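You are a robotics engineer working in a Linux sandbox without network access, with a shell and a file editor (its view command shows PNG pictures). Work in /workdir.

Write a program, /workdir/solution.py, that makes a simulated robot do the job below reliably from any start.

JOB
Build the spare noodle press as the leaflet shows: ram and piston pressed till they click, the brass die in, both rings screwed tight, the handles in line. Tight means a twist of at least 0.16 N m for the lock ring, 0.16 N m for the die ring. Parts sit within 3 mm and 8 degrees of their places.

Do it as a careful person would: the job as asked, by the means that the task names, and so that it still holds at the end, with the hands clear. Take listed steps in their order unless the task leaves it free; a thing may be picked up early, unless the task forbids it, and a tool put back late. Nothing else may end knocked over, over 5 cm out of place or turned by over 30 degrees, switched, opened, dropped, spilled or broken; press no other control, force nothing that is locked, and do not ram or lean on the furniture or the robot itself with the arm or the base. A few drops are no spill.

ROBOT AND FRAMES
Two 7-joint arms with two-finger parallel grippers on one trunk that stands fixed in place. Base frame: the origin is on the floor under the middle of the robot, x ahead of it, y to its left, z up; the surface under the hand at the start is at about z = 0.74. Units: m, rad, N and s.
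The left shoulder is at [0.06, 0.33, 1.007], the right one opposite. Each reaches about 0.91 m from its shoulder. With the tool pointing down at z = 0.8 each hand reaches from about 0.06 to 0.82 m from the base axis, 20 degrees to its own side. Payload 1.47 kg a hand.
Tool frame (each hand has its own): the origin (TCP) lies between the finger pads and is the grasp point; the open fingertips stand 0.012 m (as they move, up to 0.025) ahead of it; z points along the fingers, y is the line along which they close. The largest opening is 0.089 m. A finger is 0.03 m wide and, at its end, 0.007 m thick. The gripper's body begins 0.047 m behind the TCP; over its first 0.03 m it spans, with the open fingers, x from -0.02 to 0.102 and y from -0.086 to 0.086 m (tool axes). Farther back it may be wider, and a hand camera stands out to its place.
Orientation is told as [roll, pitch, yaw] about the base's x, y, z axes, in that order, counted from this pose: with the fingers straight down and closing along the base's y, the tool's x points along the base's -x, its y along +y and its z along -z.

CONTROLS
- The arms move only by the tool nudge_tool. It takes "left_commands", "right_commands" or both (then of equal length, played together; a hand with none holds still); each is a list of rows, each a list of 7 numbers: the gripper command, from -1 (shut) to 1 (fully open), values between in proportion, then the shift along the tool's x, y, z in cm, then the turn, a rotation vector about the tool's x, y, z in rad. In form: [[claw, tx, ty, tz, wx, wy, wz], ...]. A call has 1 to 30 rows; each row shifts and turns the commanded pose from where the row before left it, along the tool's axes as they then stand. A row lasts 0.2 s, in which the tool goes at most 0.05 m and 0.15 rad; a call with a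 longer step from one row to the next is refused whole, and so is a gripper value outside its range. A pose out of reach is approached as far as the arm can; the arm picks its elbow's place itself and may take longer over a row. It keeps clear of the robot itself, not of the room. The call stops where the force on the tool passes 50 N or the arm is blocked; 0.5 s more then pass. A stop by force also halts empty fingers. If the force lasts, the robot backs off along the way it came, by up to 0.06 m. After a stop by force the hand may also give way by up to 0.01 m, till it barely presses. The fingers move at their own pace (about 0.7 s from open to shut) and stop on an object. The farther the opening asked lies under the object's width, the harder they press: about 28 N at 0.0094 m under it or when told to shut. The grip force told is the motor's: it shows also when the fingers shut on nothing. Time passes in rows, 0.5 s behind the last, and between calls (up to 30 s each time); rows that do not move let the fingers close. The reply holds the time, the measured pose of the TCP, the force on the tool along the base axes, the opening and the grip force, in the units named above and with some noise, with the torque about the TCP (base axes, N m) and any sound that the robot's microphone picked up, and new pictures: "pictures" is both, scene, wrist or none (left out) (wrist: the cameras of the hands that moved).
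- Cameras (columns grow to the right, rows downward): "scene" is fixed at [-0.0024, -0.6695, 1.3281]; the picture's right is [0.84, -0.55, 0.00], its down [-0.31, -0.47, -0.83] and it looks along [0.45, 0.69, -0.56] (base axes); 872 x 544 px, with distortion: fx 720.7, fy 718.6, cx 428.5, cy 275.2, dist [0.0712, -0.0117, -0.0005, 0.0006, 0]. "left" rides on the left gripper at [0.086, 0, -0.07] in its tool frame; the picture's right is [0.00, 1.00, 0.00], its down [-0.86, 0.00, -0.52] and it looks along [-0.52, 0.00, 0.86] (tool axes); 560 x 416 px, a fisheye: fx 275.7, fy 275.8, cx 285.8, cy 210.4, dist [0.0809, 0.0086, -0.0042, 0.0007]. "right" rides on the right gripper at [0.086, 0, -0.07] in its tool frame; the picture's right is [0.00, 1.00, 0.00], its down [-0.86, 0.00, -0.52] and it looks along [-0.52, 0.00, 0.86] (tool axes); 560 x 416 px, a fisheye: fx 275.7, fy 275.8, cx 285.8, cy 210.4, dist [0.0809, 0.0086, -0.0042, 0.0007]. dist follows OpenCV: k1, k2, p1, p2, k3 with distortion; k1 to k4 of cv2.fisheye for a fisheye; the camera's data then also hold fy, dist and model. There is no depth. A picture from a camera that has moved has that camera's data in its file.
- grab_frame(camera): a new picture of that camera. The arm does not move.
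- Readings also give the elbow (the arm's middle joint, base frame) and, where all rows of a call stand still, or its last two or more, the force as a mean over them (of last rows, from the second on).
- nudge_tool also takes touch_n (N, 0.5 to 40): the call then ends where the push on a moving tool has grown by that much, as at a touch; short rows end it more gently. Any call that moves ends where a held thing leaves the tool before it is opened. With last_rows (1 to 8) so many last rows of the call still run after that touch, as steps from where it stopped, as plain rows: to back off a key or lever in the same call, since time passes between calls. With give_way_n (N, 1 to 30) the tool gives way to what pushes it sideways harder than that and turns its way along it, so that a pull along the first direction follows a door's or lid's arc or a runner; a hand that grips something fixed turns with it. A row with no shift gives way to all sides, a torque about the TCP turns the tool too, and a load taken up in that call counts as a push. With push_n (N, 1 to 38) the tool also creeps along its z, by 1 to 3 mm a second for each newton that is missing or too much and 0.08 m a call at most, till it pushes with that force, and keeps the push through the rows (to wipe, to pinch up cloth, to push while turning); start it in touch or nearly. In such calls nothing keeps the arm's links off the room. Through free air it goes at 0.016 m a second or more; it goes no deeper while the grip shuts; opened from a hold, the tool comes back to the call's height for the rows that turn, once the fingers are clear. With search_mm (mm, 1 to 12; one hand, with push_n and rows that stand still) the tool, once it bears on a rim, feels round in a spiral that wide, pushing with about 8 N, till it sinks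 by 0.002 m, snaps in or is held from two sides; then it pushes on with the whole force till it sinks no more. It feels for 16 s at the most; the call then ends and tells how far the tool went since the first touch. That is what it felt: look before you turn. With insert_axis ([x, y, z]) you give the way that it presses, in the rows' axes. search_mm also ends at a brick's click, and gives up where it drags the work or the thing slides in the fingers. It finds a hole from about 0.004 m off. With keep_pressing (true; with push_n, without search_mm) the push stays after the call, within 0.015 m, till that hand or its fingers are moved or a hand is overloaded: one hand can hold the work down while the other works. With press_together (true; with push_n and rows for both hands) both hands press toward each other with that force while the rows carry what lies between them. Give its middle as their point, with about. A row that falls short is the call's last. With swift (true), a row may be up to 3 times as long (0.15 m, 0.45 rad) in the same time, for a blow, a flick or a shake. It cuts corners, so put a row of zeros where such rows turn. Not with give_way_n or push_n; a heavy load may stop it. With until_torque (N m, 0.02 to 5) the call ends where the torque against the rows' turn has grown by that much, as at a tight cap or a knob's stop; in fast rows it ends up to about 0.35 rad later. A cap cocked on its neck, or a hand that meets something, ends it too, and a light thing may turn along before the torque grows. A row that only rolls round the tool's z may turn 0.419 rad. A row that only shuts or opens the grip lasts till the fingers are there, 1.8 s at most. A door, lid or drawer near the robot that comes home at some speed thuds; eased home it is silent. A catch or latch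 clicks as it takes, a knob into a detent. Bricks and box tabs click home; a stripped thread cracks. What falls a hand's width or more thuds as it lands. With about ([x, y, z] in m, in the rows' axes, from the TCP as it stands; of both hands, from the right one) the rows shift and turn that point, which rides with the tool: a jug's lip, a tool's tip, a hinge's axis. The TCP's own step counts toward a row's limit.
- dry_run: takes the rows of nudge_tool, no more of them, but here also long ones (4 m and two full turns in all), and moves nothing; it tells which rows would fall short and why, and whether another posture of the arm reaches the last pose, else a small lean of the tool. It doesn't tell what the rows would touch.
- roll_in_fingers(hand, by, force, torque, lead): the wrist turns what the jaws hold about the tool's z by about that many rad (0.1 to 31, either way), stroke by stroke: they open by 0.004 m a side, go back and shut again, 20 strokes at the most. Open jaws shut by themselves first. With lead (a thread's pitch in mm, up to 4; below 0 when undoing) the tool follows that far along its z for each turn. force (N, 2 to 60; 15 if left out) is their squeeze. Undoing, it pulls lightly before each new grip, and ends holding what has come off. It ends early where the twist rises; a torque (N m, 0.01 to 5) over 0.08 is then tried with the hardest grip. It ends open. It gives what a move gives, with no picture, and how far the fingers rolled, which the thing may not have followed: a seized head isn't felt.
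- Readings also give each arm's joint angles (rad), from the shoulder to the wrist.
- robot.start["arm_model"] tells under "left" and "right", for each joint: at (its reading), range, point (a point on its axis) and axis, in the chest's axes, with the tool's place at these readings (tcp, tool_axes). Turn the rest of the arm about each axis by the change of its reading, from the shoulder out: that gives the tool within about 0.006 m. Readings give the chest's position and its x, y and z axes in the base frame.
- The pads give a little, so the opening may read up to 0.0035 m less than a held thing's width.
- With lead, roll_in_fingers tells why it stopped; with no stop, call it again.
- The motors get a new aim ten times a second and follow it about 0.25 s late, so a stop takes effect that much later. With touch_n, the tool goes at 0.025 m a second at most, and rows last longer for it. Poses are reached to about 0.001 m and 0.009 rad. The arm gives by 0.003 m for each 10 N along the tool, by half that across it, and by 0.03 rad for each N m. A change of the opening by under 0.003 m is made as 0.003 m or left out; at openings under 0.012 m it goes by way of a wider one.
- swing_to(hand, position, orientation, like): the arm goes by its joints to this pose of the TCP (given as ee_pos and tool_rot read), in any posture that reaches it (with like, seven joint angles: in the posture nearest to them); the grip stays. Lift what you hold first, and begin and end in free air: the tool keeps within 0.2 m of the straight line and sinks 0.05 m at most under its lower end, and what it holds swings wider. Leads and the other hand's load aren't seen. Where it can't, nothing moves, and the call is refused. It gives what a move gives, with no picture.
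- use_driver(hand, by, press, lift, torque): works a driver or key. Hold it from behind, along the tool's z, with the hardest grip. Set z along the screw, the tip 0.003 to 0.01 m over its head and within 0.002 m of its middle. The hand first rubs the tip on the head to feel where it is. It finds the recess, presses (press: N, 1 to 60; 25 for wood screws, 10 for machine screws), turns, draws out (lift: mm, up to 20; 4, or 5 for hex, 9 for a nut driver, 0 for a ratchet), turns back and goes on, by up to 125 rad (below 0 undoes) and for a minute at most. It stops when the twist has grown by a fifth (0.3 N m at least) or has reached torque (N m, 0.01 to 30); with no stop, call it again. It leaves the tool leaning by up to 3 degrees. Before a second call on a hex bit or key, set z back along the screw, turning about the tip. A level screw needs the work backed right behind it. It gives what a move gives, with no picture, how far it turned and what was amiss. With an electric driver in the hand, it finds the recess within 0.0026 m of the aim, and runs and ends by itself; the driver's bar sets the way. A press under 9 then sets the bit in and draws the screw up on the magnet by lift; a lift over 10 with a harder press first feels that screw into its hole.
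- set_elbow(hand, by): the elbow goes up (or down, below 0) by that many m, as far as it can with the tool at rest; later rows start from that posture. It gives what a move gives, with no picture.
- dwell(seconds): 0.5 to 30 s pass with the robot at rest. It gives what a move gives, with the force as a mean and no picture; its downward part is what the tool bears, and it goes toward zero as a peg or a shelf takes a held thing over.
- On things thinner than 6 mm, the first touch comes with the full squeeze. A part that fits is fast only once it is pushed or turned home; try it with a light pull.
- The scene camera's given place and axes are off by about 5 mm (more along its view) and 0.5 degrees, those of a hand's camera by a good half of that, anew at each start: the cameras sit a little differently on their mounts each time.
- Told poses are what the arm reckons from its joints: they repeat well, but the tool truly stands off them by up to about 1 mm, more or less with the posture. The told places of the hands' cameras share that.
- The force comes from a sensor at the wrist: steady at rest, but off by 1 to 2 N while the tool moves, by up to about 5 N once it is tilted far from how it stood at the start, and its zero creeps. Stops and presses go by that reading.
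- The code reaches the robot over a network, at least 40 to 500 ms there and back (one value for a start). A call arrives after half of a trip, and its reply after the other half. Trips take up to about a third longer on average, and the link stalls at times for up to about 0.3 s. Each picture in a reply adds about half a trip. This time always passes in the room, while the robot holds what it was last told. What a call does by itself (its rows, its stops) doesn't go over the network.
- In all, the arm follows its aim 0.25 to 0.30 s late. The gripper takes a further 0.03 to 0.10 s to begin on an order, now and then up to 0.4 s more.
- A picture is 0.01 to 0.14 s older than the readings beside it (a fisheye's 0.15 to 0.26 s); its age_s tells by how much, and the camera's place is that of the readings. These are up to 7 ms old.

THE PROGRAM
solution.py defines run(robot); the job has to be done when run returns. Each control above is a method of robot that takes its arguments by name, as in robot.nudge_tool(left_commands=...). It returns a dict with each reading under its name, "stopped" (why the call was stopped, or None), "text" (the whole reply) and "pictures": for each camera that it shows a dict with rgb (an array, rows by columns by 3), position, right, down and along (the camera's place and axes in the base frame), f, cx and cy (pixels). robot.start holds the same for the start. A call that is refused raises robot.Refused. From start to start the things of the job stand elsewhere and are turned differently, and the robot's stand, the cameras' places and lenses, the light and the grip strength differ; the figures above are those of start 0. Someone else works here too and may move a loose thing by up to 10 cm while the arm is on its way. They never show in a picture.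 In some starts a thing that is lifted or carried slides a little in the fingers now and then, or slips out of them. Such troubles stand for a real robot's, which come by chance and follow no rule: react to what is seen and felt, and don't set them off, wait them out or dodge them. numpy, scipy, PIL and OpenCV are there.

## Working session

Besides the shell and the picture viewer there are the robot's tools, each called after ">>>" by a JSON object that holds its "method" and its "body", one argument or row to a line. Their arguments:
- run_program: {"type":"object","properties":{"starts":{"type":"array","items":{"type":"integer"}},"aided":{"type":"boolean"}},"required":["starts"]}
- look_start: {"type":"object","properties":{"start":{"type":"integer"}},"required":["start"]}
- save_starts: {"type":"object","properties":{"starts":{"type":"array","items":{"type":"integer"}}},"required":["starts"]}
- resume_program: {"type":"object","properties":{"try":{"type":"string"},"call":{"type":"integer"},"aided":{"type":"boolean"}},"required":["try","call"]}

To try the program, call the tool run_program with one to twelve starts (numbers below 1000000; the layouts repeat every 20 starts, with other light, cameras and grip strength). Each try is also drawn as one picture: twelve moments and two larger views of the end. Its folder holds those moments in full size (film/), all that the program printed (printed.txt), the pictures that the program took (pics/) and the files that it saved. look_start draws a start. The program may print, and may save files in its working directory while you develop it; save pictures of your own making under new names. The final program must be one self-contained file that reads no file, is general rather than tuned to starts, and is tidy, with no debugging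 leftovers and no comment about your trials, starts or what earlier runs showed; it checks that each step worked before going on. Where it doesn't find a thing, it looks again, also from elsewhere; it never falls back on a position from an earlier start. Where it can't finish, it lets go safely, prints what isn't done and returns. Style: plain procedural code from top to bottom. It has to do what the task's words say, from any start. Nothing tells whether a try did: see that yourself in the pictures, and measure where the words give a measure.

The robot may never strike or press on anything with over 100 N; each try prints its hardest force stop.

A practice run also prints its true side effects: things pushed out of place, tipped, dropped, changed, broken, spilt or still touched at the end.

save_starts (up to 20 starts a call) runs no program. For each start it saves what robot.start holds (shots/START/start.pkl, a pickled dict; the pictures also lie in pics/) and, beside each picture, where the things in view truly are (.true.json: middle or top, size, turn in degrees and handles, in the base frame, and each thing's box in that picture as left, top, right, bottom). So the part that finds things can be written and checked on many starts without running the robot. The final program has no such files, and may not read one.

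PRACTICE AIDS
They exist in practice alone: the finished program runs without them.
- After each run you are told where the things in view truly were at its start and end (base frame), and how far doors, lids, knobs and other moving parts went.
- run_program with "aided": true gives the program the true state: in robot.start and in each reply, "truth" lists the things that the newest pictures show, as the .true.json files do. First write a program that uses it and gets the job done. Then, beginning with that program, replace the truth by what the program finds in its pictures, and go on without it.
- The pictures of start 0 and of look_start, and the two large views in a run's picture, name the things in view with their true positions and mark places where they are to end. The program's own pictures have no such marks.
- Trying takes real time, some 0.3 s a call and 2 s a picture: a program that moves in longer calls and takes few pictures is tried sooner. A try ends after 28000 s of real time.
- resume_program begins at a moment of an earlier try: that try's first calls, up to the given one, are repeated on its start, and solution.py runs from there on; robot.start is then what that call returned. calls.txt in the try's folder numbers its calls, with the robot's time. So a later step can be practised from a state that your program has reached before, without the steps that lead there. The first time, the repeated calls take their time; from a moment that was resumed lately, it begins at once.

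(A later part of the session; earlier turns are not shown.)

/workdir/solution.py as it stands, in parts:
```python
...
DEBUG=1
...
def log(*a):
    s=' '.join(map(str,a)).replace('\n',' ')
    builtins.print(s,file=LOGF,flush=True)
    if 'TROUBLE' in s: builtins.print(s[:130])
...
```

```bash
cd /workdir/dev; cat p7_pick.py p9_debug.py pr1.py probe.sh mk.sh
```

```text
# ---------------------------------------------------------------- picking up and putting down

def pose_merit(hand, pos, rot, spheres, obstacles):
    """Rates a hand pose by its room, the arm's stretch, the tool's lean and the wrist's twist."""
    reach = max(stretch(hand, pos, rot), stretch(hand, pos + 0.12 * UP, rot))
    lean = np.arccos(np.clip(-rot[2, 2], -1, 1)) + abs(rot[2, 1])
    room = clearance(spheres, (pos, rot), obstacles)
    return (0.3 * min(room, 0.025) + 4 * min(room - 0.005, 0) - 0.02 * reach - 0.1 * max(0, reach - 0.66)
            - 5 * max(0, reach - 0.7) - 0.03 * lean - 0.01 * max(0, abs(wrist_twist(hand, pos, rot)) - 2.0))


def grasp_point(name, pose, rot):
    """Where the TCP goes to take this part with the tool turned so."""
    if is_lying(pose):
        pads = pose[0] + min(0.028, PARTS[name]['height'] / 2 - 0.008 * (name == 'sleeve')) * pose[1][:, 2]
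        height = max(pads[2] + 0.014, TABLE + 0.002 + abs(rot[2]) @ [0.012, 0.03, 0.023])
        return pads + (height - pads[2]) / rot[2, 2] * rot[:, 2]
    pads = middle_of(name, pose) + (PARTS[name]['grip'] - PARTS[name]['height'] / 2 - 0.018) * UP
    return pads - 0.018 * rot[:, 2] + 0.012 * abs(rot[2, 0]) * UP


def plan_grasp(w, name, ignored=None):
    """The best grasp of a part, unlike those that met something: merit, hand, the tool's turn and the opening."""
    pose = w.parts[name]
    leans = [(pitch, 0) for pitch in (0, 0.2, -0.2, 0.35, -0.35)]
    if name in HANDLES:
        sides = bearing(pose[1][:, 0]) + np.array([0, np.pi])
    elif is_lying(pose):
        sides = [bearing(-pose[1][:, 2])]
        leans = [(pitch, roll) for pitch in (0, 0.2, -0.2, 0.35, -0.35, -0.55) for roll in (0, 0.2, -0.2, 0.35, -0.35)]
    else:
        sides = np.radians(np.arange(0, 360, 15))
    obstacles, options = posts(w, without=[name, ignored]), []
    for spare in (0.022, 0.011):
        opening = min(FULL_OPENING, PARTS[name]['width'] + spare)
        for rot in (tool_rot(side, *lean) for side in sides for lean in leans):
            pos = grasp_point(name, pose, rot)
            tried = sum(apart(pos, place) < 0.02 and abs(rot[:, 1] @ turn[:, 1]) > 0.9 and opening == width
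                        for place, turn, width in w.blocked)
            for hand in SIDE:
                merit = pose_merit(hand, pos, rot, hand_spheres(opening), obstacles) + 0.5 * spare - 0.1 * tried
                options.append((merit, hand, rot, opening))
    return max(options, key=lambda option: option[0])


def end_for_end(name, pose):
    """The other way in which a lying part might point."""
    middle = pose[0] + (0.046 if name == 'ram' else PARTS[name]['height'] / 2) * pose[1][:, 2]
    turn = spin(np.pi * UP)
    return middle + turn @ (pose[0] - middle), turn @ pose[1]


def tell_ends_apart(w, name):
    """Looks at a lying part from the side, where its two ends differ most."""
    pose = w.parts[name]
    middle, stations = middle_of(name, pose), []
    for hand in SIDE:
        for side in bearing(pose[1][:, 2]) + np.array([0.5, -0.5]) * np.pi:
            shift = 0.06 * np.cos(side - bearing(shoulder(hand) - middle)) + 0.02
            pos = middle + 0.12 * UP + shift * level(side)
            for rot in (tool_rot(side, pitch) for pitch in (0.0, 0.3, -0.3)):
                stations.append((pose_merit(hand, pos, rot, hand_spheres(FULL_OPENING), posts(w)), hand, pos, rot))
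    _, hand, pos, rot = max(stations, key=lambda station: station[0])
    park(w, OTHER[hand])
    travel(w, hand, pos, rot, FULL_OPENING)
    view = look(w, hand)
    like, ways = likeness(view, name), []
    for guess in (pose, end_for_end(name, pose)):
        seen, edges = fit([view], name, guess, on_table(name, guess, 0.004))
        tip = seen[0] + circle(0.002, PARTS[name]['height'] - 0.003) @ seen[1].T
        ways.append((edges + 0.2 * (name == 'ram') * sample(like, project(view, tip)).mean(), seen))
    log('  ends', [round(float(m), 2) for m, _ in ways])  # DBG
    w.parts[name] = track(w, view, name, max(ways, key=lambda way: way[0])[1])


def shut_on(w, hand, name, pose):
    """Grips a part and returns where the pads have brought it: midway between them, and square to them."""
    if abs(set_fingers(w, hand, 0) - PARTS[name]['width']) > 0.004:
        show(w, hand, 'missed')  # DBG
        raise Mishap('the fingers missed ' + title(name))
    local = relative(measured(w, hand), pose)
    axis = local[1][:, 0 if name in HANDLES else 2]
    turn = align(axis, axis * [1, 0, 1] / np.hypot(axis[0], axis[2])) @ local[1]
    return absolute(measured(w, hand), (local[0] * [1, 0, 1], turn))


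def take_load(w, hand, name, view, pose):
    """Notes a part's pose in the fingers, and how a free fit sees it there, to tell a slide from later."""
    looks = fit([view], name, pose, in_fingers(view.tool[1]))[0]
    w.parts.pop(name, None)
    w.load = SimpleNamespace(name=name, hand=hand, pose=relative(view.tool, pose), looks=relative(view.tool, looks))


def check_load(w, view):
    """Makes sure that the part is still held, and follows it if it slid; depth is the least sure in one view."""
    load = w.load
    seen, edges = fit([view], load.name, absolute(view.tool, load.looks), in_fingers(view.tool[1], 1.5))
    seen = relative(view.tool, seen)
    shift, turn = seen[0] - load.looks[0], turn_between(load.looks[1], seen[1])
    sight = middle_of(load.name, seen) - view.camera.offset
    sideways = np.cross(middle_of(load.name, seen) - middle_of(load.name, load.looks), sight / np.linalg.norm(sight))
    log('  load', load.name, 'edges %.2f side %.1f' % (edges, 1000 * np.linalg.norm(sideways)), 1000 * shift, turn, 'err', error(w, load.name, absolute(view.tool, load.pose)))  # DBG
    if edges < SHARP - 0.04 or abs(view.gap - PARTS[load.name]['width']) > 0.005:
        raise Mishap(title(load.name) + ' is no longer well held')
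    if np.linalg.norm(sideways) > 0.001 or np.linalg.norm(shift) > 0.0035 or np.linalg.norm(turn) > 0.07:
        load.pose, load.looks = (load.pose[0] + shift, spin(turn) @ load.pose[1]), seen
        log('  SLID', load.name, 'err', error(w, load.name, absolute(view.tool, load.pose)))  # DBG


def pick_up(w, name):
    _, hand, rot, opening = plan_grasp(w, name)
    log('plan', name, hand, 'merit %.3f room %.3f stretch %.3f twist %.2f lean %.2f roll %.2f open %.3f' % (_, clearance(hand_spheres(opening), (grasp_point(name, w.parts[name], rot), rot), posts(w, [name])), stretch(hand, grasp_point(name, w.parts[name], rot), rot), wrist_twist(hand, w.parts[name][0], rot), np.arccos(np.clip(-rot[2, 2], -1, 1)), rot[2, 1], opening))  # DBG
    park(w, OTHER[hand])
    travel(w, hand, grasp_point(name, w.parts[name], rot) + 0.09 * UP, rot, opening)
    pose = track(w, look(w, hand), name, w.parts[name])
    rot = spin(turn_between(w.parts[name][1], pose[1])[2] * UP) @ rot
    w.parts[name], pos = pose, grasp_point(name, pose, rot)
    if move(w, hand, pos + 0.05 * UP, rot) or move(w, hand, pos, step=0.005, touch_n=6):
        show(w, hand, 'met')  # DBG
        w.blocked.append((pos, rot, opening))
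        raise Mishap('the fingers met something near ' + title(name))
    held = shut_on(w, hand, name, track(w, look(w, hand), name, pose, 0.002))
    held = (held[0] + (pose[0][2] - held[0][2]) / rot[2, 2] * rot[:, 2], held[1])
    view = look(w, hand)
    take_load(w, hand, name, view, fit([view], name, held, on_table(name, held, 0.0015), w.parts)[0])
    log('  held', name, 'err', error(w, name, absolute(view.tool, w.load.pose)))  # DBG
    show(w, hand, 'gripped')  # DBG
    if rise(w, hand, 0.045, step=0.015):
        raise Mishap(title(name) + ' was lost as it was lifted')


def holding_pose(w, foot, side, axis=UP):
    """The tool pose, with the camera at this bearing, that holds the load with this foot and axis."""
    offset, turn = w.load.pose
    rot = align(tool_rot(side) @ turn[:, 2], axis) @ tool_rot(side)
    return foot - rot @ offset, rot


def resting_hold(w, place, side):
    """The tool pose that has the load on the table, as it is held, with its middle over this place."""
    part = PARTS[w.load.name]
    axis = tool_rot(side) @ w.load.pose[1][:, 2]
    if is_lying(w.load.pose):
        axis, height = level(bearing(axis)), part['radius']
    else:
        axis, height = np.sign(axis[2]) * UP, part['height'] / 2
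    return holding_pose(w, at_height(place, TABLE + height) - part['height'] / 2 * axis, side, axis)


def let_go(w, hand):
    set_fingers(w, hand, finger_gap(w, hand) + 0.02)
    if holds_load(w, hand):
        w.load = None


def put_down(w, place, side):
    name, hand = w.load.name, w.load.hand
    pos, rot = resting_hold(w, place, side)
    travel(w, hand, pos + 0.04 * UP, rot)
    move(w, hand, pos - 0.008 * UP, step=0.004, touch_n=3)
    show(w, hand, 'set down')  # DBG
    w.parts[name] = absolute((pos, rot), w.load.pose)
    let_go(w, hand)
    rise(w, hand, 0.09)


def room_at(w, points):
    """How far these points lie within the bare table."""
    return sample(w.room, ((points[..., :2] - AREA[0]) / 0.01)[..., ::-1])


def put_aside(w):
    """Sets the load down on a roomy spot."""
    hand, obstacles = w.load.hand, posts(w)
    spheres = np.vstack([hand_spheres(FULL_OPENING), part_spheres(w.load.name, w.load.pose)])
    spots, options = table_grid((0.28, -0.39), (0.37, 0.79), 0.03).reshape(-1, 3), []
    for spot in spots[room_at(w, spots) > 0.04]:
        alone = min([0.14] + [apart(spot, pose[0]) for pose in w.parts.values()])
        for side in camera_side(w.aim[hand][1]) + np.arange(4) * np.pi / 2:
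            merit = pose_merit(hand, *resting_hold(w, spot, side), spheres, obstacles)
            options.append((merit + 0.1 * alone - 0.02 * apart(spot, w.aim[hand][0]), spot, side))
    if not options:
        raise Impasse('there is no room on the table')
    put_down(w, *max(options, key=lambda option: option[0])[1:])


def make_room(w, name):
    """If a part is hemmed in, puts aside the loose part that is most in the way."""
    merit = plan_grasp(w, name)[0]
    if merit < -0.015:
        near = [other for other, pose in w.parts.items()
                if other != name and other not in w.built and apart(pose[0], w.parts[name][0]) < 0.2]
        gains = [(min(plan_grasp(w, name, other)[0], plan_grasp(w, other)[0]) - merit, other) for other in near]
        log('TROUBLE cramped', name, '%.3f' % merit, [(round(g, 3), o) for g, o in gains])  # DBG
        if gains and max(gains)[0] > 0.012:
            pick_up(w, max(gains)[1])
            put_aside(w)


# ---------------------------------------------------------------- turning a part over

def reach_across(w, hand, pos, side):
    """Tips the tool, with its camera at this bearing, till it points at the other hand from this place."""
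    travel(w, hand, [0.42, 0.2 * SIDE[hand], 1.02], tool_rot(side / 2))
    if move(w, hand, pos, spin([-SIDE[hand] * np.pi / 2, 0, 0]) @ tool_rot(side)):
        raise Mishap(f'the {hand} hand was stopped as it reached across')
    show(w, hand, 'across')  # DBG


def point_down(w, hand):
    """Backs off a tool that reaches across, and points it down again."""
    if w.aim[hand][1][2, 2] > -0.7:
        move(w, hand, w.aim[hand][0] - 0.1 * w.aim[hand][1][:, 2], step=0.025)
        move(w, hand, [0.4, 0.24 * SIDE[hand], 1.02], tool_rot(0.6 * SIDE[hand]))
        show(w, hand, 'down again')  # DBG


def hand_over(w):
    """Offers a part that was lying or upside down so that the other hand can take it by its top."""
    name, giver, lying = w.load.name, w.load.hand, is_lying(w.load.pose)
    taker, foot = OTHER[giver], np.array([0.42, 0.0, 0.97])
    axis = UP if lying else level(SIDE[taker] * np.pi / 2)
    reach_across(w, giver, foot + [0, 0.02 * SIDE[giver], 0.03], SIDE[giver] * np.pi / 2)
    rot = align(w.aim[giver][1] @ w.load.pose[1][:, 2], axis) @ w.aim[giver][1]
    if move(w, giver, foot - rot @ w.load.pose[0], rot):
        raise Mishap(title(name) + ' was lost as it was turned')
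    grip, opening = PARTS[name]['grip'] + 0.006 * (name == 'ram'), PARTS[name]['width'] + 0.024
    if lying:
        travel(w, taker, foot + (grip + 0.06) * axis, tool_rot(np.pi), opening)
    else:
        set_fingers(w, taker, opening)
        reach_across(w, taker, foot + (grip + 0.06) * axis, 0.0)
    view = look(w, taker)
    pose, edges = fit([view], name, bodies(w)[name], in_fingers(w.aim[giver][1], 1.5))
    log('  offered edges %.2f' % edges, 1000 * (pose[0] - foot), 'err', error(w, name, pose))  # DBG
    if edges < SHARP - 0.06 or move(w, taker, pose[0] + grip * pose[1][:, 2], step=0.005, touch_n=6):
        show(w, taker, 'not taken')  # DBG
        raise Mishap(title(name) + ' could not be handed over')
    pose = relative(measured(w, taker), shut_on(w, taker, name, pose))
    show(w, taker, 'taken')  # DBG
    let_go(w, giver)
    w.load = SimpleNamespace(name=name, hand=taker, pose=pose, looks=pose)
    point_down(w, giver)
    park(w, giver)
    point_down(w, taker)
    view = look(w, taker)
    pose, edges = fit([view], name, bodies(w)[name], in_fingers(view.tool[1], 1.5))
    log('  taken edges %.2f' % edges, 'err', error(w, name, pose))  # DBG
    take_load(w, taker, name, view, pose)


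import pickle, builtins, warnings, sys, time
warnings.simplefilter('ignore')
np.set_printoptions(precision=3, suppress=True, linewidth=250, legacy='1.25')
NAMES={'pale wooden handle':'pale','dark wooden handle':'dark','pipe barrel':'barrel','ribbed sleeve':'sleeve','brass noodle die':'die','wooden ram':'ram','piston head':'piston','lock ring':'lock','die ring':'cap','slotted ribbon die':'slot','leaflet':'leaflet'}
DEBUG=1
LOG=[]; LOGF=open('log.txt','w'); TRUTH={}; MAPS=[]
def log(*a):
    s=' '.join(map(str,a)).replace('\n',' ')
    builtins.print(s,file=LOGF,flush=True)
    if 'TROUBLE' in s: builtins.print(s[:130])
def print(*a):
    log('PRINT',*a)
    if 'Mishap:' not in str(a): builtins.print(*a)
def record(w,hand):
    T={NAMES.get(t['name'],t['name']):t for t in w.reply.get('truth',[])}
    TRUTH.clear(); TRUTH.update(T)
    f=sys._getframe(2); tag=f.f_code.co_name+' '+str(f.f_locals.get('name',''))
    log('look',len(LOG),tag,hand,'t',w.reply['time'],'cpu %.0f'%time.process_time())
    LOG.append(dict(tag=tag,hand=hand,pos=measured(w,hand)[0],R=measured(w,hand)[1],pic=w.reply['pictures'][hand],truth=T,gap=w.reply[hand+'_finger_gap'],load=None if w.load is None else dict(vars(w.load)),parts=dict(w.parts),time=w.reply['time']))
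def error(w,name,pose):
    if name not in TRUTH: return None
    side=camera_side(LOG[-1]['R']); A=np.array([level(side),level(side+np.pi/2),UP])
    return (1000*A@(middle_of(name,pose)-TRUTH[name]['centre'])).round(1), TRUTH[name]['tilt']
def relative_error(w,name):
    last=list(w.built)[-1]
    if name in TRUTH and last in TRUTH:
        side=camera_side(LOG[-1]['R']); A=np.array([level(side),level(side+np.pi/2)])
        return (1000*A@(np.array(TRUTH[name]['centre'])-TRUTH[last]['centre'])).round(1), TRUTH[name]['tilt']
def truth_of(w,name):
    T={NAMES.get(t['name'],t['name']):t for t in w.reply.get('truth',[])}
    return (T[name]['centre'],T[name]['tilt']) if name in T else ''
def show(w,h,tag=''):
    r=w.reply; log('  ',tag,'t',r['time'],h[0],r[h+'_ee_pos'],'F',r[h+'_contact_force'],'T',r[h+'_torque'],'gap',r[h+'_finger_gap'],r[h+'_grasp_force'],'q',np.round(r[h+'_joint angles'],1),(r['stopped'] or '')[:70],' | '.join(l for l in r['text'].split('\n') if not l.startswith(('time','left_','right_','chest','left joints','right joints','stopped in row')))[:250])
def draw_map(w,grid,bare,tops):
    im=np.zeros(bare.shape+(3,),np.uint8); im[bare]=(60,130,60); im=cv2.resize(im,None,fx=5,fy=5,interpolation=cv2.INTER_NEAREST)
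    px=lambda x,y:(int((y-AREA[0][1])*500+2),int((x-AREA[0][0])*500+2))
    for x,y,t,r in posts(w): cv2.circle(im,px(x,y),max(1,int(r*500)),(255,int(min(255,(t-TABLE)*900)),int(min(255,(t-TABLE)*900))),-1)
    for n,p in w.parts.items(): cv2.putText(im,n,px(*p[0][:2]),0,.45,(0,255,255),1)
    cv2.imwrite('map%d.png'%len(MAPS),im); MAPS.append(1)
def dump(w):
    log('end',w.reply['time'],'cpu %.0f'%time.process_time())
    pickle.dump(LOG,open('data.pkl','wb'))
    pickle.dump({h:SimpleNamespace(**{**vars(c),'lens':{k:v for k,v in c.lens.items() if k!='rgb'}}) for h,c in w.cameras.items()},open('cams.pkl','wb'))
def yaw_error(w):
    n=top_handle(w)
    if n in TRUTH: return round((np.degrees(bearing(w.parts[n][1][:,0]))-TRUTH[n]['yaw']+90)%180-90,1)

def run(robot):
    P=builtins.print
    w = SimpleNamespace(robot=robot, reply=robot.start, aim={}, claw={}, cameras={}, parts={}, built={}, load=None, scenery=np.zeros((0, 4)), room=None, blocked=[])
    for hand in SIDE: w.aim[hand], w.claw[hand] = measured(w, hand), -1.0 if w.reply[hand+'_finger_gap']<0.04 else 1.0
    def st(h,ok): P(h,ok,w.reply['time'],measured(w,h)[0],w.reply[h+'_joint angles'],w.reply[h+'_elbow'])
    for h in ('right','left'):
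        s=SIDE[h]
        ok=swing(w,h,[0.32,0.46*s,1.02],tool_rot(-1.7*s),like=[-0.46,-0.66,0,2.46,0,1.33,-2.15]); st(h,ok)
        if not ok:
            ok=swing(w,h,[0.5,0.3*s,1.1],tool_rot(-1.0*s),like=[0,0,0,2,0,1.33,-1]); st(h,ok)
        if not ok:
            # straighten the wrist
            for pitch in (0.5,1.0):
                ok=swing(w,h,[0.55,0.35*s,1.05],tool_rot(0,pitch),like=[0,0,0,2,0,0.5,0]); st(h,ok)
                ok=swing(w,h,[0.55,0.35*s,1.05],tool_rot(0,-pitch),like=[0,0,0,2,0,0.5,0]); st(h,ok)
cd /workdir/dev; cat p1_head.py p2_motion.py p3_camera.py p4_fit.py p5_find.py p6_survey.py p7_pick.py p8_build.py p9_debug.py $1 > ../solution.py
cd /workdir/dev; cat p1_head.py p2_motion.py p3_camera.py p4_fit.py p5_find.py p6_survey.py p7_pick.py p8_build.py p9_debug.py > ../solution.py; python -m pyflakes ../solution.py 2>/dev/null || python -m py_compile ../solution.py; wc -l ../solution.py
```

```bash
cd /workdir/dev; cat p8_build.py
```

```text
# ---------------------------------------------------------------- the place to build

def holder_pose(centre, end):
    return at_height(centre + 0.112 * level(end), TABLE + 0.032), tool_rot(end, pitch=-0.44)


def plan_holder(centre, direction, obstacles):
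    """The best hand and end to hold the handles by: merit, hand, bearing of that end."""
    options = []
    for end in (direction, direction + np.pi):
        pos, rot = holder_pose(centre, end)
        room = min(clearance(hand_spheres(0.07), (pos - back * rot[:, 2], rot), obstacles) for back in (0, 0.08))
        for hand in SIDE:
            own_side = np.cos(end - bearing(shoulder(hand) - centre))
            options.append((min(room, 0.015) - 0.05 * max(0, 0.6 - own_side) + 0.002 * own_side, hand, end))
    return max(options)


def site_faults(w, centre, direction):
    """By how much a site lacks reach, or room to hold the press, to screw on it and to take the other parts."""
    body = part_spheres('pale', (centre, spin(direction * UP)))
    above = np.array([[0, 0, 0.15, 0.11], [0, 0, 0.22, 0.11]])
    lacks = [0.012 - plan_holder(centre, direction, w.scenery)[0],
             0.01 - clearance(above, (centre, np.eye(3)), w.scenery),
             max(apart(centre, shoulder(hand)) for hand in SIDE) - 0.59,
             0.004 - (room_at(w, body[3:-3]) - body[3:-3, 3]).min()]
    for name, pose in w.parts.items():
        if name != 'pale':
            around = part_spheres(name, pose)
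            if name == 'dark' or is_lying(pose):
                across = np.cross(UP, pose[1][:, 0 if name == 'dark' else 2]) * (PARTS[name]['width'] / 2 + 0.014)
                fingers = grasp_point(name, pose, TOOL_DOWN) + [across, -across]
                around = np.vstack([around, np.c_[fingers, [0.012, 0.012]]])
                lacks.append(0.085 - min(apart(centre, finger) for finger in fingers))
            gaps = np.linalg.norm(around[:, None, :2] - body[:, :2], axis=2) - around[:, 3:] - body[:, 3]
            lacks += [2 * (0.012 - gaps.min()), 0.085 - apart(centre, pose[0])]
    return np.maximum(lacks, 0).sum()


def free_sites(w):
    """The places and directions in which the pale handle can be laid down: cost, centre, direction."""
    obstacles, sites = posts(w, without=['pale']), []
    for direction in np.radians(np.arange(0, 180, 15)):
        turn = spin(direction * UP)
        for centre in table_grid((0.32, -0.16), (0.25, 0.33), 0.02).reshape(-1, 3):
            body = part_spheres('pale', (centre, turn))
            room = min((room_at(w, body) - body[:, 3]).min() + 0.002,
                       clearance(body - [*centre, 0], (centre, np.eye(3)), obstacles),
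                       clearance(hand_spheres(0.086), (centre + 0.025 * UP, tool_rot(direction)), obstacles))
            if room > 0.006:
                cost = site_faults(w, centre, direction) + 0.01 * apart(centre, (0.45, 0)) - 0.1 * min(room, 0.03)
                sites.append((cost, centre, direction))
    return sites


def choose_site(w):
    """Moves the pale handle to where both arms can work on it, unless it lies well already."""
    centre, turn = w.parts['pale']
    present = site_faults(w, centre, bearing(turn[:, 0]))
    log('site faults %.4f' % present)  # DBG
    if present > 0.002 and any(cost < present - 0.006 for cost, _, _ in free_sites(w)):
        make_room(w, 'pale')
        pick_up(w, 'pale')
        _, centre, direction = min(free_sites(w), key=lambda site: site[0], default=(0, centre, bearing(turn[:, 0])))
        log('new site', _, centre, direction)  # DBG
        hand = w.load.hand
        side = min(direction, direction + np.pi, key=lambda side: abs(wrist_twist(hand, centre, tool_rot(side))))
        put_down(w, centre, side)
        w.parts['pale'] = track(w, look(w, hand), 'pale', w.parts['pale'])


# ---------------------------------------------------------------- putting parts on

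def foot_height(w):
    return bodies(w)[w.load.name][0][2] - TABLE


def lower(w):
    """Lowers the load by feel; tells whether it went down to where it is let go."""
    hand, part = w.load.hand, PARTS[w.load.name]
    goal = part['stops'] - 0.006 * (w.load.name != 'dark')
    for force in (3, 3, 6, 6, 6):
        before = foot_height(w)
        move(w, hand, w.aim[hand][0] + (goal - before) * UP, step=0.004, touch_n=force)
        show(w, hand, 'lower %s foot %.4f' % (w.load.name, foot_height(w)))  # DBG
        if finger_gap(w, hand) < part['width'] - 0.006:
            raise Mishap(title(w.load.name) + ' left the fingers')
        if foot_height(w) < part['stops'] + 0.0035:
            return True
        if force > 3 and before - foot_height(w) < 0.0015:
            break
    return foot_height(w) < min(part['stops'] + 0.006, part['meets'] - 0.012)


def press_home(w):
    """Pushes the load straight down; tells whether it clicked."""
    hand = w.load.hand
    for force in (20, 24, 28):
        if not w.clicked:
            play(w, hand, [w.aim[hand]] * 8, push_n=force, insert_axis=(-w.aim[hand][1][2]).tolist())
            show(w, hand, 'press foot %.4f' % foot_height(w))  # DBG
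    rise(w, hand, 0.004, step=0.002)
    return w.clicked


def placing_side(w):
    """The camera's bearing that suits the arm best for putting the load on; a handle goes on in line."""
    name, hand = w.load.name, w.load.hand
    centre, turn = w.parts['pale']
    sides = bearing(turn[:, 0]) + np.radians([0, 180] if name in HANDLES else np.arange(0, 360, 15))
    spheres, obstacles = hand_spheres(PARTS[name]['width'] + 0.02), posts(w, without=w.built)
    merits = [pose_merit(hand, *holding_pose(w, centre + PARTS[name]['stops'] * UP, side), spheres, obstacles)
              - 0.001 * abs(wrap(side - camera_side(w.aim[hand][1]))) for side in sides]
    return sides[np.argmax(merits)]


def put_on(w):
    """Measures load and press in one picture and lowers the load; where it meets a rim, tries a little aside."""
    name, hand, side = w.load.name, w.load.hand, placing_side(w)
    meets = PARTS[name]['meets']
    aside = 0.07 * level(side + np.pi / 2) if name in HANDLES else -0.025 * level(side)
    for ahead, across in NUDGES:
        travel(w, hand, *holding_pose(w, w.parts['pale'][0] + (meets + 0.03) * UP + aside, side))
        view = look(w, hand)
        check_load(w, view)
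        track_press(w, view)
        foot = w.parts['pale'][0] + 0.0013 * (ahead * level(side) + across * level(side + np.pi / 2))
        if move(w, hand, *holding_pose(w, foot + (meets + 0.01) * UP, side), step=0.02):
            raise Mishap(title(name) + ' was lost over the press')
        settle(w, hand)
        if DEBUG > 1: look(w, hand); log('  over', name, relative_error(w, name))  # DBG
        if lower(w) and (name not in SNAP_FITS or press_home(w)):
            let_go(w, hand)
            move(w, hand, at_height(w.aim[hand][0], 0.93))
            return
        log('TROUBLE rim', name, '%.4f' % foot_height(w))  # DBG
        rise(w, hand, meets + 0.03 - foot_height(w), step=0.01)
    raise Mishap(title(name) + ' does not go on')


def hover(w, hand, opening):
    """Brings a hand over the press, where its camera sees it well."""
    centre = w.parts['pale'][0]
    travel(w, hand, at_height(centre, 0.94), tool_rot(bearing(centre - shoulder(hand)) + 1.5), opening)


def fell_into_place(w, name):
    """Looks on the press for a part that got away. One that has yet to click is left there to be taken again."""
    hand = min(SIDE, key=lambda hand: apart(w.parts['pale'][0], shoulder(hand)))
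    park(w, OTHER[hand])
    hover(w, hand, FULL_OPENING)
    loose = name in SNAP_FITS and not w.clicked
    height = PARTS[name]['stops' if loose else 'home']
    if not sits_on_press(w, look(w, hand), name, height):
        return False
    w.parts[name] = (w.parts['pale'][0] + height * UP, np.eye(3))
    return True


def fetch(w, name):
    """Takes a part in the fingers, right way up."""
    if is_lying(w.parts[name]) and name not in REVERSIBLE:
        tell_ends_apart(w, name)
    make_room(w, name)
    upright = w.parts[name][1][2, 2] > 0.7
    pick_up(w, name)
    if not upright:
        hand_over(w)


def add_part(w, name, again):
    """Puts the next part on the press, and sees that it sits there."""
    on_press = again and name not in w.parts and 'pale' in w.parts and fell_into_place(w, name)
    if not on_press and (again or name not in w.parts or 'pale' not in w.parts):
        seek(w, name)
    if not on_press and len(w.built) == 1:
        choose_site(w)
    if not on_press or (name in SNAP_FITS and not w.clicked):
        fetch(w, name)
        hand, w.clicked = w.load.hand, False
        put_on(w)
        if not sits_on_press(w, look(w, hand), name, PARTS[name]['home']):
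            raise Mishap(title(name) + ' does not sit on the press')
    w.built[name], w.clicked = PARTS[name]['home'], False
    place_press(w, *w.parts['pale'])


# ---------------------------------------------------------------- screwing

def pinch_handles(w):
    """Pinches both handles at one end, which brings them in line; returns the hand that holds them."""
    centre, turn = w.parts['dark']
    _, hand, end = plan_holder(centre, bearing(turn[:, 0]), posts(w, without=w.built))
    park(w, OTHER[hand])
    pos, rot = holder_pose(centre, end)
    travel(w, hand, pos - 0.09 * rot[:, 2], rot, 0.07)
    if move(w, hand, pos, step=0.005, touch_n=6) or not 0.024 < set_fingers(w, hand, 0) < 0.034:
        show(w, hand, 'not holding')  # DBG
        raise Mishap('the handles could not be pinched in line')
    show(w, hand, 'holding')  # DBG
    return hand


def turn_ring(w, hand, name, angle):
    """Turns a ring in the fingers and notes how far down its thread it is; tells whether it came tight."""
    stopped = command(w, w.robot.roll_in_fingers, hand=hand, by=angle, force=20, torque=TORQUES[name],
                      lead=float(np.sign(angle) * 1000 * THREAD_PITCH))
    show(w, hand, 'rolled %s' % w.reply.get('fingers rolled', list(w.reply)))  # DBG
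    w.aim[hand], w.claw[hand] = measured(w, hand), claw_for(finger_gap(w, hand))
    sunk = np.sign(angle) * abs(w.reply.get('fingers rolled', 0)) / (2 * np.pi) * THREAD_PITCH
    w.built[name] = np.clip(w.built[name] - sunk, PARTS[name]['home'] - THREAD_TRAVEL, PARTS[name]['home'])
    place_press(w, *w.parts['pale'])
    if stopped and 'torque asked for' not in stopped:
        raise Mishap(f'{title(name)} stopped turning: {stopped}')
    return bool(stopped)


def screw(w, name, again):
    """One hand holds the handles in line while the other screws a ring tight."""
    if again:
        seek(w, name)
    holder = pinch_handles(w)
    hand = OTHER[holder]
    hover(w, hand, PARTS[name]['width'] + 0.014)
    track_press(w, look(w, hand))
    start = w.parts[name][0] + (PARTS[name]['grip'] - 0.002) * UP
    if move(w, hand, at_height(start, 0.93)) or move(w, hand, start, step=0.005, touch_n=6):
        raise Mishap('the fingers met something near ' + title(name))
    if not any(turn_ring(w, hand, name, 20) for _ in range(3)):
        raise Mishap(title(name) + ' does not come tight')
    if PARTS[name]['home'] - w.built[name] < 0.7 * THREAD_TRAVEL:
        turn_ring(w, hand, name, -10)
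        raise Mishap(title(name) + ' jammed before it was down')
    move(w, hand, at_height(w.aim[hand][0], 0.94))
    withdraw(w, holder)
    view = look(w, hand)
    track_press(w, view)
    if not sits_on_press(w, view, name, w.built[name]):
        raise Mishap(title(name) + ' does not sit on the press')
    log('  line %.1f' % np.degrees(turn_between(handle_turn(w, view, 'pale', 0.08), w.parts['dark'][1])[2]))  # DBG
    if abs(turn_between(handle_turn(w, view, 'pale', 0.08), w.parts['dark'][1])[2]) > 0.1:
        raise Mishap('the handles are not in line')
    park(w, holder)


# ---------------------------------------------------------------- the job

def withdraw(w, hand):
    """Opens a hand and backs it out along its fingers."""
    let_go(w, hand)
    pos, rot = w.aim[hand]
    if rot[2, 2] < -0.7 and not is_parked(w, hand):
        move(w, hand, pos - np.clip(headroom(hand, pos, rot), 0.01, 0.09) * rot[:, 2], step=0.02)


def clear_hands(w):
    """Frees both hands, puts down what is held, and rights a wrist that has flipped over."""
    if w.load is not None and abs(finger_gap(w, w.load.hand) - PARTS[w.load.name]['width']) > 0.008:
        w.load = None
    for hand in sorted(SIDE, key=lambda hand: (holds_load(w, hand), w.aim[hand][1][2, 2])):
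        if not holds_load(w, hand):
            withdraw(w, hand)
        point_down(w, hand)
    if w.load is not None:
        park(w, OTHER[w.load.hand])
        put_aside(w)
    for hand in SIDE:
        if w.reply[hand + '_joint angles'][5] < 0:
            rise(w, hand, min(1.04 - w.aim[hand][0][2], headroom(hand, *w.aim[hand])))
            swing(w, hand, *parked(hand), PARKED_JOINTS)


def persist(w, step, name=None):
    """Does a step; after a mishap it clears the hands and has the step look again and start anew."""
    for attempt in range(ATTEMPTS):
        try:
            if attempt:
                clear_hands(w)
            return step(w, name, attempt > 0)
        except Mishap as mishap:
            print(f'Mishap: {mishap}')
            log('TROUBLE', str(mishap)[:100], w.reply['time'], truth_of(w, name))  # DBG
    raise Impasse('one mishap follows another')


def get_ready(w, name, again):
    survey(w, PARTS, calibrate_cameras(w))


def stand_clear(w, name, again):
    for hand in SIDE:
        park(w, hand)


def give_up(w, impasse, steps):
    """Tells what isn't done, and lets go safely."""
    undone = [('put on ' if step is add_part else 'tighten ') + title(name) for step, name in steps if name]
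    print(f'Stopping, as {impasse}. Not done: {", ".join(undone) or "move the hands clear"}.')
    try:
        clear_hands(w)
        stand_clear(w, None, True)
    except (Mishap, Impasse) as trouble:
        print(f'The hands could not be put away: {trouble}')


def run(robot):
    w = SimpleNamespace(robot=robot, reply=robot.start, aim={}, claw={}, cameras={}, parts={}, built={'pale': 0.0},
                        load=None, clicked=False, scenery=np.zeros((0, 4)), room=None, blocked=[])
    for hand in SIDE:
        w.aim[hand], w.claw[hand], w.cameras[hand] = measured(w, hand), 1.0, told_camera(w, hand)
    steps = [(get_ready, None), (add_part, 'ram'), (add_part, 'piston'), (add_part, 'barrel'), (add_part, 'dark'),
             (add_part, 'sleeve'), (add_part, 'lock'), (screw, 'lock'), (add_part, 'die'), (add_part, 'cap'),
             (screw, 'cap'), (stand_clear, None)]
    for done, (step, name) in enumerate(steps):
        try:
            persist(w, step, name)
        except Impasse as impasse:
            give_up(w, impasse, steps[done:])
            dump(w)  # DBG
            return
    print('The noodle press is built.')
    dump(w)  # DBG
```

```bash
cd /workdir/runs; for d in 028_*; do echo == $d; grep -E "seated|line |press yaw" $d/log.txt | awk '{printf "%s; ", $0}' | sed 's/  */ /g' | cut -c1-1200; echo; grep -E "^end|STOP|SLID|TROUBLE|calibrated" $d/log.txt | cut -c1-220; done
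```

```text
== 028_start73
 press yaw 0.1; seated ram edges 0.46 colour 0.99 off 1.1; press yaw 0.8; seated piston edges 0.54 colour 0.87 off 0.3; press yaw -0.0; seated barrel edges 0.54 colour 0.90 off 0.0; press yaw -1.5; seated dark edges 0.53 colour 0.83 off 0.9; seated sleeve edges 0.43 colour 0.43 off 3.5; press yaw -0.1; seated sleeve edges 0.54 colour 0.87 off 0.5; press yaw 0.6; seated lock edges 0.61 colour 0.70 off 0.3; press yaw -1.2; press yaw 0.4; seated lock edges 0.63 colour 0.73 off 0.0; line 1.0; press yaw 0.0; seated die edges 0.62 colour 1.00 off 0.4; press yaw -0.7; seated cap edges 0.62 colour 0.99 off 0.3; press yaw -0.5; press yaw 0.4; seated cap edges 0.68 colour 0.97 off 0.0; line 0.9; 

calibrated [ 0.391  1.336 -1.94  -3.001 -5.537 -3.306] 3752 0.38620715886374113 [-0.195 -0.223  4.176]
calibrated [-3.384 -2.196  2.147 -1.507 -3.147 -3.613] 3808 0.2853410039902853 [-0.148 -0.277  3.986]
   STOP stopped in row 6 (right hand): the held thing left the tool; the commanded pose is now the measured one t 298.6 r [0.4581, -0.0251, 0.9382] F [-0.3, 0.2, -0.4] T [-0.01, -0.06, 0.0] gap 0.0 22.2 q [ 0.6  0.1  0. 
TROUBLE the right hand did not get on its way: stopped in row 6 (right hand): the held thing left the tool;  298.6 ([0.417, -0.08, 0.759], 0)
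end 678.7 cpu 20
== 028_start74
 press yaw 0.9; seated ram edges 0.49 colour 0.99 off 1.4; press yaw 0.4; seated piston edges 0.61 colour 0.97 off 0.4; press yaw 0.8; seated barrel edges 0.56 colour 0.87 off 0.4; press yaw -0.9; seated dark edges 0.57 colour 0.88 off 0.2; press yaw 0.1; seated sleeve edges 0.57 colour 0.90 off 1.0; press yaw 0.4; seated lock edges 0.65 colour 0.91 off 0.3; press yaw -0.4; press yaw 0.1; seated lock edges 0.67 colour 0.68 off 0.4; line -1.4; press yaw 0.0; seated die edges 0.70 colour 0.93 off 0.0; press yaw 0.2; press yaw 0.2; press yaw 0.5; seated cap edges 0.69 colour 0.97 off 0.5; press yaw -0.6; press yaw -0.4; seated cap edges 0.66 colour 0.96 off 0.0; line -2.1; 

calibrated [-0.756  0.209  1.439 -3.996 -6.933  1.424] 4012 0.23480733130126774 [-0.166 -0.196  4.236]
calibrated [ 2.48  -0.243 -1.866  3.779 -0.994 -5.085] 3796 0.29342008809517955 [-0.141 -0.219  4.16 ]
TROUBLE rim cap 0.1289
TROUBLE rim cap 0.1299
end 675.3 cpu 19
== 028_start75
 press yaw -0.2; seated ram edges 0.45 colour 0.99 off 1.2; press yaw 0.7; seated piston edges 0.58 colour 0.96 off 0.3; press yaw 0.4; seated barrel edges 0.46 colour 0.95 off 1.2; press yaw -0.7; seated dark edges 0.57 colour 0.82 off 0.1; press yaw 0.1; seated sleeve edges 0.57 colour 0.97 off 0.8; press yaw -1.2; seated lock edges 0.63 colour 0.66 off 0.6; press yaw 0.9; press yaw -0.2; seated lock edges 0.63 colour 0.84 off 0.7; line -0.2; press yaw 0.5; seated die edges 0.66 colour 0.95 off 0.9; press yaw 0.1; seated cap edges 0.71 colour 0.74 off 0.0; press yaw 0.4; press yaw -0.4; seated cap edges 0.63 colour 0.98 off 0.0; line -1.2; 

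calibrated [ 0.149 -0.782  1.726  5.51  -5.839  0.811] 3782 0.24246463949306046 [-0.09  -0.277  4.18 ]
calibrated [ 1.479 -2.567 -4.319  0.009  0.261  0.031] 3846 0.2545344369772329 [-0.105 -0.287  4.144]
  SLID barrel err (array([-0.4, -1. ,  1.2]), 0)
end 663.2 cpu 19
== 028_start76
 press yaw -0.4; seated ram edges 0.47 colour 1.00 off 0.8; press yaw 0.1; seated piston edges 0.57 colour 0.99 off 0.8; press yaw 0.1; seated barrel edges 0.54 colour 0.96 off 0.5; press yaw -1.3; seated dark edges 0.56 colour 0.88 off 0.7; press yaw 0.0; seated sleeve edges 0.57 colour 0.91 off 0.4; press yaw 1.1; seated lock edges 0.60 colour 0.75 off 0.7; press yaw 0.8; press yaw 0.0; seated lock edges 0.61 colour 0.81 off 0.4; line -0.4; press yaw 0.1; seated die edges 0.63 colour 0.99 off 0.0; press yaw 0.1; seated cap edges 0.66 colour 0.78 off 0.5; press yaw 0.1; press yaw 0.3; seated cap edges 0.64 colour 0.99 off 0.0; line -1.1; 

calibrated [ 0.099 -0.125 -0.291 -1.407 -1.998 -6.327] 3690 0.2713222762251478 [-0.174 -0.19   4.104]
calibrated [ 2.574 -2.145 -4.835 -6.42  -4.067  0.067] 3530 0.235934259877002 [-0.195 -0.195  4.067]
TROUBLE the dark handle is not where it was 248.8 ([0.282, -0.071, 0.749], 0)
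end 698.1 cpu 22
== 028_start83
 press yaw 0.5; seated ram edges 0.49 colour 0.99 off 1.4; press yaw 1.3; seated piston edges 0.55 colour 0.90 off 1.6; press yaw 1.1; seated barrel edges 0.57 colour 0.91 off 0.3; press yaw -1.2; seated dark edges 0.57 colour 0.94 off 0.4; press yaw 0.9; seated sleeve edges 0.51 colour 0.88 off 1.2; press yaw 0.6; seated lock edges 0.61 colour 0.88 off 0.4; press yaw 0.0; press yaw -0.2; seated lock edges 0.62 colour 0.83 off 0.4; line -1.6; press yaw 0.6; seated die edges 0.75 colour 0.85 off 0.5; press yaw 0.6; seated cap edges 0.74 colour 0.81 off 0.9; press yaw -1.0; press yaw 0.4; seated cap edges 0.70 colour 0.97 off 0.0; line 0.8; 

calibrated [ 1.495 -0.49  -5.066  0.025  4.267 -3.788] 3878 0.25631408820431245 [-0.188 -0.235  4.026]
calibrated [ 1.211 -1.159  1.176 -2.816  0.098 -2.059] 3526 0.3329649462098412 [-0.17  -0.252  4.33 ]
TROUBLE the ram is not where it was 150.3 ([0.617, -0.072, 0.754], 90)
end 711.9 cpu 27
== 028_start84
 press yaw -0.3; press yaw -1.5; seated ram edges 0.48 colour 0.99 off 1.0; press yaw -1.0; seated piston edges 0.58 colour 0.92 off 0.9; press yaw -0.4; seated barrel edges 0.51 colour 0.97 off 0.3; press yaw -1.6; seated dark edges 0.53 colour 0.91 off 0.9; press yaw 0.1; seated sleeve edges 0.53 colour 0.92 off 1.3; press yaw 0.1; seated lock edges 0.58 colour 0.93 off 0.7; press yaw -0.3; press yaw 0.2; seated lock edges 0.63 colour 0.85 off 0.7; line 1.2; press yaw -0.8; seated die edges 0.68 colour 0.90 off 0.6; press yaw -0.3; seated cap edges 0.66 colour 0.84 off 0.6; press yaw -0.9; press yaw -0.3; seated cap edges 0.66 colour 1.00 off 0.0; line -1.3; 

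calibrated [-0.187 -0.246  2.135 -4.174 -1.502 -3.254] 3704 0.24306254017697482 [-0.175 -0.25   4.039]
calibrated [ 1.996  1.784  2.201  4.416 -6.234  1.112] 3702 0.3141901408947323 [-0.201 -0.217  4.09 ]
  SLID ram err (array([ 0.7, -0.2, -1.3]), 1)
TROUBLE rim ram 0.0162
TROUBLE the fingers met something near the dark handle 270.4 ([0.319, -0.086, 0.749], 0)
end 653.5 cpu 23
== 028_start85
 press yaw 0.7; seated ram edges 0.42 colour 0.99 off 1.6; press yaw 0.1; seated piston edges 0.50 colour 0.99 off 0.9; press yaw 0.4; seated barrel edges 0.54 colour 0.97 off 0.3; press yaw -0.7; seated dark edges 0.55 colour 0.89 off 0.7; press yaw 0.7; seated sleeve edges 0.56 colour 0.91 off 0.5; press yaw 1.0; seated lock edges 0.61 colour 0.95 off 0.0; press yaw 0.1; press yaw 1.2; seated lock edges 0.63 colour 0.92 off 0.4; line 1.2; press yaw 2.3; seated die edges 0.68 colour 0.84 off 0.7; press yaw 0.7; seated cap edges 0.67 colour 0.82 off 1.3; press yaw -1.0; press yaw 0.2; seated cap edges 0.68 colour 0.99 off 0.0; line -0.0; 

calibrated [-0.678 -1.693  4.867 -2.311 -1.179 -1.342] 3886 0.28286543633903455 [-0.15  -0.216  4.141]
calibrated [ 1.436  0.77  -2.671  0.822  2.03   5.807] 3666 0.25246758212126363 [-0.154 -0.225  4.217]
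TROUBLE the ram is not where it was 171.3 ([0.575, 0.101, 0.754], 90)
end 824.7 cpu 29
== 028_start90
 press yaw 0.2; seated ram edges 0.46 colour 0.99 off 1.4; press yaw -0.8; seated piston edges 0.57 colour 0.91 off 0.5; press yaw -0.3; seated barrel edges 0.52 colour 0.91 off 0.4; seated dark edges 0.49 colour 0.34 off 3.8; press yaw -1.2; seated dark edges 0.58 colour 0.90 off 0.5; press yaw 0.6; seated sleeve edges 0.55 colour 0.83 off 3.7; press yaw 0.6; seated lock edges 0.59 colour 0.88 off 0.3; press yaw 0.6; press yaw -0.7; seated lock edges 0.64 colour 0.77 off 0.7; line -0.5; press yaw -0.5; seated die edges 0.62 colour 0.98 off 0.0; press yaw -0.5; seated cap edges 0.68 colour 0.82 off 0.0; press yaw 0.5; press yaw 0.6; seated cap edges 0.66 colour 0.89 off 0.0; line -0.0; 

calibrated [ 1.986  2.371 -4.907  3.968 -0.462  4.022] 3634 0.28420925239669437 [-0.169 -0.224  4.167]
calibrated [ 0.201  2.311 -3.122  0.489 -1.927 -1.024] 3382 0.31645718342940277 [-0.179 -0.221  4.08 ]
   STOP stopped in row 1 (left hand): the held thing left the tool; the commanded pose is now the measured one t 252.2 l [0.3174, 0.2078, 0.8106] F [-0.1, 0.3, -0.8] T [-0.02, 0.01, 0.0] gap 0.0 18.4 q [ 1.6 -1.  -1.3  2
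TROUBLE the left hand did not get on its way: stopped in row 1 (left hand): the held thing left the tool; th 252.2 ([0.317, 0.207, 0.749], 0)
end 687.5 cpu 21
```

View /workdir/start0/pics/000_scene.png

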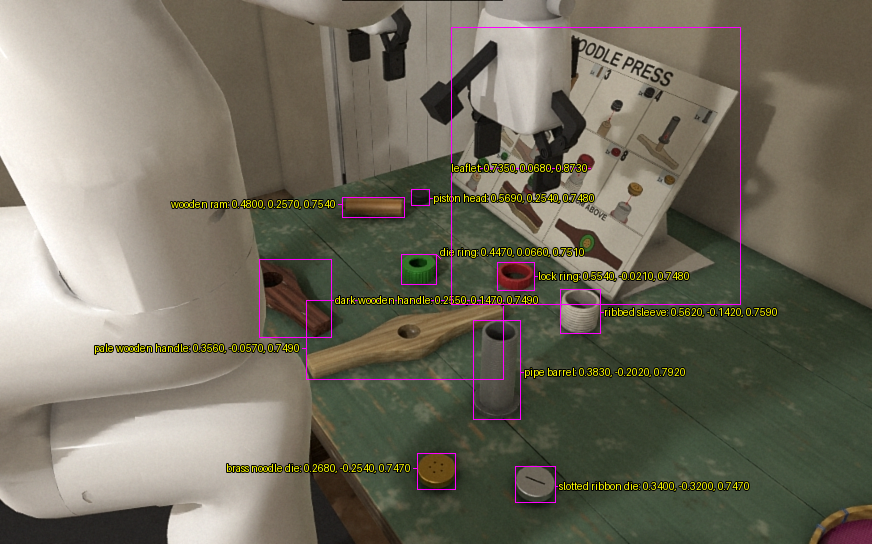

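```bash
cd /workdir/dev; cat > fin.sh <<'EOF'
cd /workdir/dev; cat p1_head.py p2_motion.py p3_camera.py p4_fit.py p5_find.py p6_survey.py p7_pick.py p8_build.py | grep -v '# DBG$' > ../solution.py
python -m pyflakes ../solution.py 2>/dev/null || python -m py_compile ../solution.py; wc ../solution.py
grep -nE "\b(log|show|record|dump|draw_map|error|truth)\(|DEBUG|truth" ../solution.py | grep -v "np.log("
awk 'length>120 {print FILENAME": "FNR": "length}' ../solution.py
EOF
sh fin.sh; python -m pyflakes --version; grep -E "rolled|holding|press foot|across|down again|taken|offered|met " ../runs/028_start85/log.txt ../runs/028_start84/log.txt| cut -c1-520
```

```text
 1420  8637 66982 ../solution.py
66:# log(red / green), log(blue / green) and log brightness, all counted from the table's
../solution.py: 442: 121
../solution.py: 474: 127
../solution.py: 507: 124
../solution.py: 524: 123
../solution.py: 550: 123
../solution.py: 581: 132
../solution.py: 603: 126
../solution.py: 626: 121
../solution.py: 654: 121
../runs/028_start85/log.txt:   across t 309.0 r [0.4203, -0.0203, 0.9997] F [-0.8, 1.6, 0.0] T [-0.06, 0.0, -0.13] gap 0.028 27.7 q [ 1.9 -0.6 -1.6  2.5  1.5  0.9  0.6]  
../runs/028_start85/log.txt:  offered edges 0.48 [-0.929  0.    -1.814] err (array([1.1, 0.2, 0.2]), 0)
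../runs/028_start85/log.txt:   taken t 323.0 l [0.4189, -0.0002, 1.0701] F [0.1, -0.3, 0.2] T [0.06, 0.02, 0.07] gap 0.028 27.9 q [ 0.6  0.   0.1  1.7 -0.   1.4 -2.4]  
../runs/028_start85/log.txt:   down again t 329.9 r [0.3999, -0.2403, 1.0204] F [-0.3, 0.3, 0.2] T [-0.05, -0.02, 0.0] gap 0.0476 0.2 q [ 0.9 -0.5 -0.5  2.3 -0.3  1.3  1.1]  
../runs/028_start85/log.txt:  taken edges 0.50 err (array([ 1.1,  0.2, -0.3]), 0)
../runs/028_start85/log.txt:   press foot 0.0041 t 349.5 l [0.5023, -0.0004, 0.846] F [-4.8, 4.0, 18.7] T [0.27, 0.2, 0.0] gap 0.028 27.9 q [ 0.6  0.4  0.1  1.9 -0.   0.9 -1.9]  heard: snap
../runs/028_start85/log.txt:   press foot 0.0969 t 386.2 l [0.4992, -0.0001, 0.8669] F [-4.8, 4.1, 18.4] T [0.05, 0.02, 0.01] gap 0.0291 27.8 q [ 0.9  0.3 -0.2  2.1  0.   0.6  0.1]  heard: snap
../runs/028_start85/log.txt:   holding t 572.1 l [0.471, 0.1068, 0.7723] F [0.0, 0.2, 0.9] T [0.03, -0.01, 0.01] gap 0.0297 28.0 q [0.1 0.3 0.4 2.4 1.  0.3 1.4]  
../runs/028_start85/log.txt:   rolled 15.149 t 645.1 r [0.5008, -0.0012, 0.8445] F [-0.4, 0.3, 0.3] T [-0.04, -0.03, 0.0] gap 0.0725 0.1 q [ 2.8 -0.9 -1.9  1.8 -0.9  1.2  1. ] the twist at the wrist rose to the torque asked for fingers rolled: 15.149 | strokes: 7 | stopped: the twist at the wrist rose to the torque asked for
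../runs/028_start85/log.txt:   holding t 740.4 l [0.47, 0.1059, 0.7723] F [-0.2, -0.1, 0.3] T [0.05, -0.03, 0.02] gap 0.0297 28.1 q [ 0.7  0.3 -0.2  2.4  1.2  0.4  1.2]  
../runs/028_start85/log.txt:   rolled 12.462 t 802.4 r [0.4996, -0.0013, 0.8805] F [0.0, 0.5, -0.2] T [-0.05, 0.03, -0.01] gap 0.0708 0.0 q [ 2.8 -0.8 -1.9  1.8 -0.8  1.2  1.5] the twist at the wrist rose to the torque asked for fingers rolled: 12.462 | strokes: 6 | stopped: the twist at the wrist rose to the torque asked for
../runs/028_start84/log.txt:   across t 149.1 l [0.4207, 0.02, 0.9997] F [0.3, 1.8, -2.6] T [-0.28, -0.04, -0.05] gap 0.028 27.6 q [-0.2  0.   0.4  2.5  1.7  1.4  0.6]  
../runs/028_start84/log.txt:  offered edges 0.48 [-0.763 -0.26  -1.187] err (array([ 0.9, -0. , -0.2]), 0)
../runs/028_start84/log.txt:   taken t 159.8 r [0.4184, -0.0002, 1.0712] F [-0.1, -0.3, 0.1] T [0.13, 0.06, 0.12] gap 0.0283 27.7 q [ 0.6  0.   0.1  1.7 -0.   1.4 -2.4]  
../runs/028_start84/log.txt:   down again t 165.5 l [0.3999, 0.2403, 1.0204] F [-0.7, 0.0, 0.4] T [0.01, -0.1, -0.02] gap 0.0476 0.0 q [-0.3 -0.5  0.5  2.3  0.2  1.3  0.6]  
../runs/028_start84/log.txt:  taken edges 0.50 err (array([0.3, 0.2, 0. ]), 0)
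../runs/028_start84/log.txt:   press foot -0.0003 t 190.8 r [0.4979, -0.0174, 0.8433] F [-4.1, -5.2, 17.2] T [-0.28, 0.13, -0.02] gap 0.0283 27.9 q [ 0.6  0.4  0.1  2.  -0.1  0.8 -1.9]  heard: snap
../runs/028_start84/log.txt:   press foot 0.0969 t 223.2 l [0.5014, -0.0198, 0.8649] F [-4.3, 3.7, 17.6] T [0.15, -0.06, 0.01] gap 0.0291 27.8 q [ 0.2  0.5  0.5  1.8 -0.3  1.   0.8]  heard: snap
../runs/028_start84/log.txt:   met t 270.4 r [0.3613, -0.0274, 0.7711] F [0.6, -0.1, 1.7] T [-0.02, 0.12, 0.0] gap 0.0885 0.7 q [ 0.5  0.2  0.3  2.4 -0.2  0.5 -0.8] stopped in row 10 (right hand): the force on the tool changed by as mu 
../runs/028_start84/log.txt:PRINT Mishap: the fingers met something near the dark handle
../runs/028_start84/log.txt:TROUBLE the fingers met something near the dark handle 270.4 ([0.319, -0.086, 0.749], 0)
../runs/028_start84/log.txt:   holding t 405.9 r [0.4464, -0.1185, 0.7716] F [0.1, 0.7, 0.0] T [-0.1, 0.01, -0.04] gap 0.0297 26.6 q [0.1 0.2 0.5 2.5 1.2 0.1 1.4]  
../runs/028_start84/log.txt:   rolled 20.001 t 483.6 l [0.5, -0.0192, 0.8449] F [-0.5, 0.0, -0.2] T [0.01, -0.08, -0.01] gap 0.0725 0.1 q [-0.   0.6  0.8  1.8 -0.6  1.  -2.4]  fingers rolled: 20.001 | strokes: 7
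../runs/028_start84/log.txt:   rolled 0.017 t 496.2 l [0.5014, -0.0192, 0.8451] F [-0.4, 0.1, 0.0] T [0.0, -0.06, -0.01] gap 0.0711 0.1 q [-0.1  0.6  0.9  1.8 -0.6  1.  -2.6] the twist at the wrist rose to the torque asked for fingers rolled: 0.017 | strokes: 2 | stopped: the twist at the wrist rose to the torque asked for
../runs/028_start84/log.txt:   holding t 572.9 r [0.4463, -0.1181, 0.7723] F [-0.1, -0.4, -0.4] T [-0.11, 0.04, 0.0] gap 0.0297 28.2 q [ 1.1  0.3 -0.6  2.5  1.5  0.3  1.3]  
../runs/028_start84/log.txt:   rolled 12.531 t 633.8 l [0.502, -0.0193, 0.881] F [-0.4, 0.1, 0.5] T [0.0, -0.05, 0.0] gap 0.0708 0.1 q [-1.5 -0.8  1.9  1.7  0.8  1.2 -1.4] the twist at the wrist rose to the torque asked for fingers rolled: 12.531 | strokes: 6 | stopped: the twist at the wrist rose to the torque asked for
python3.13: No module named pyflakes
```

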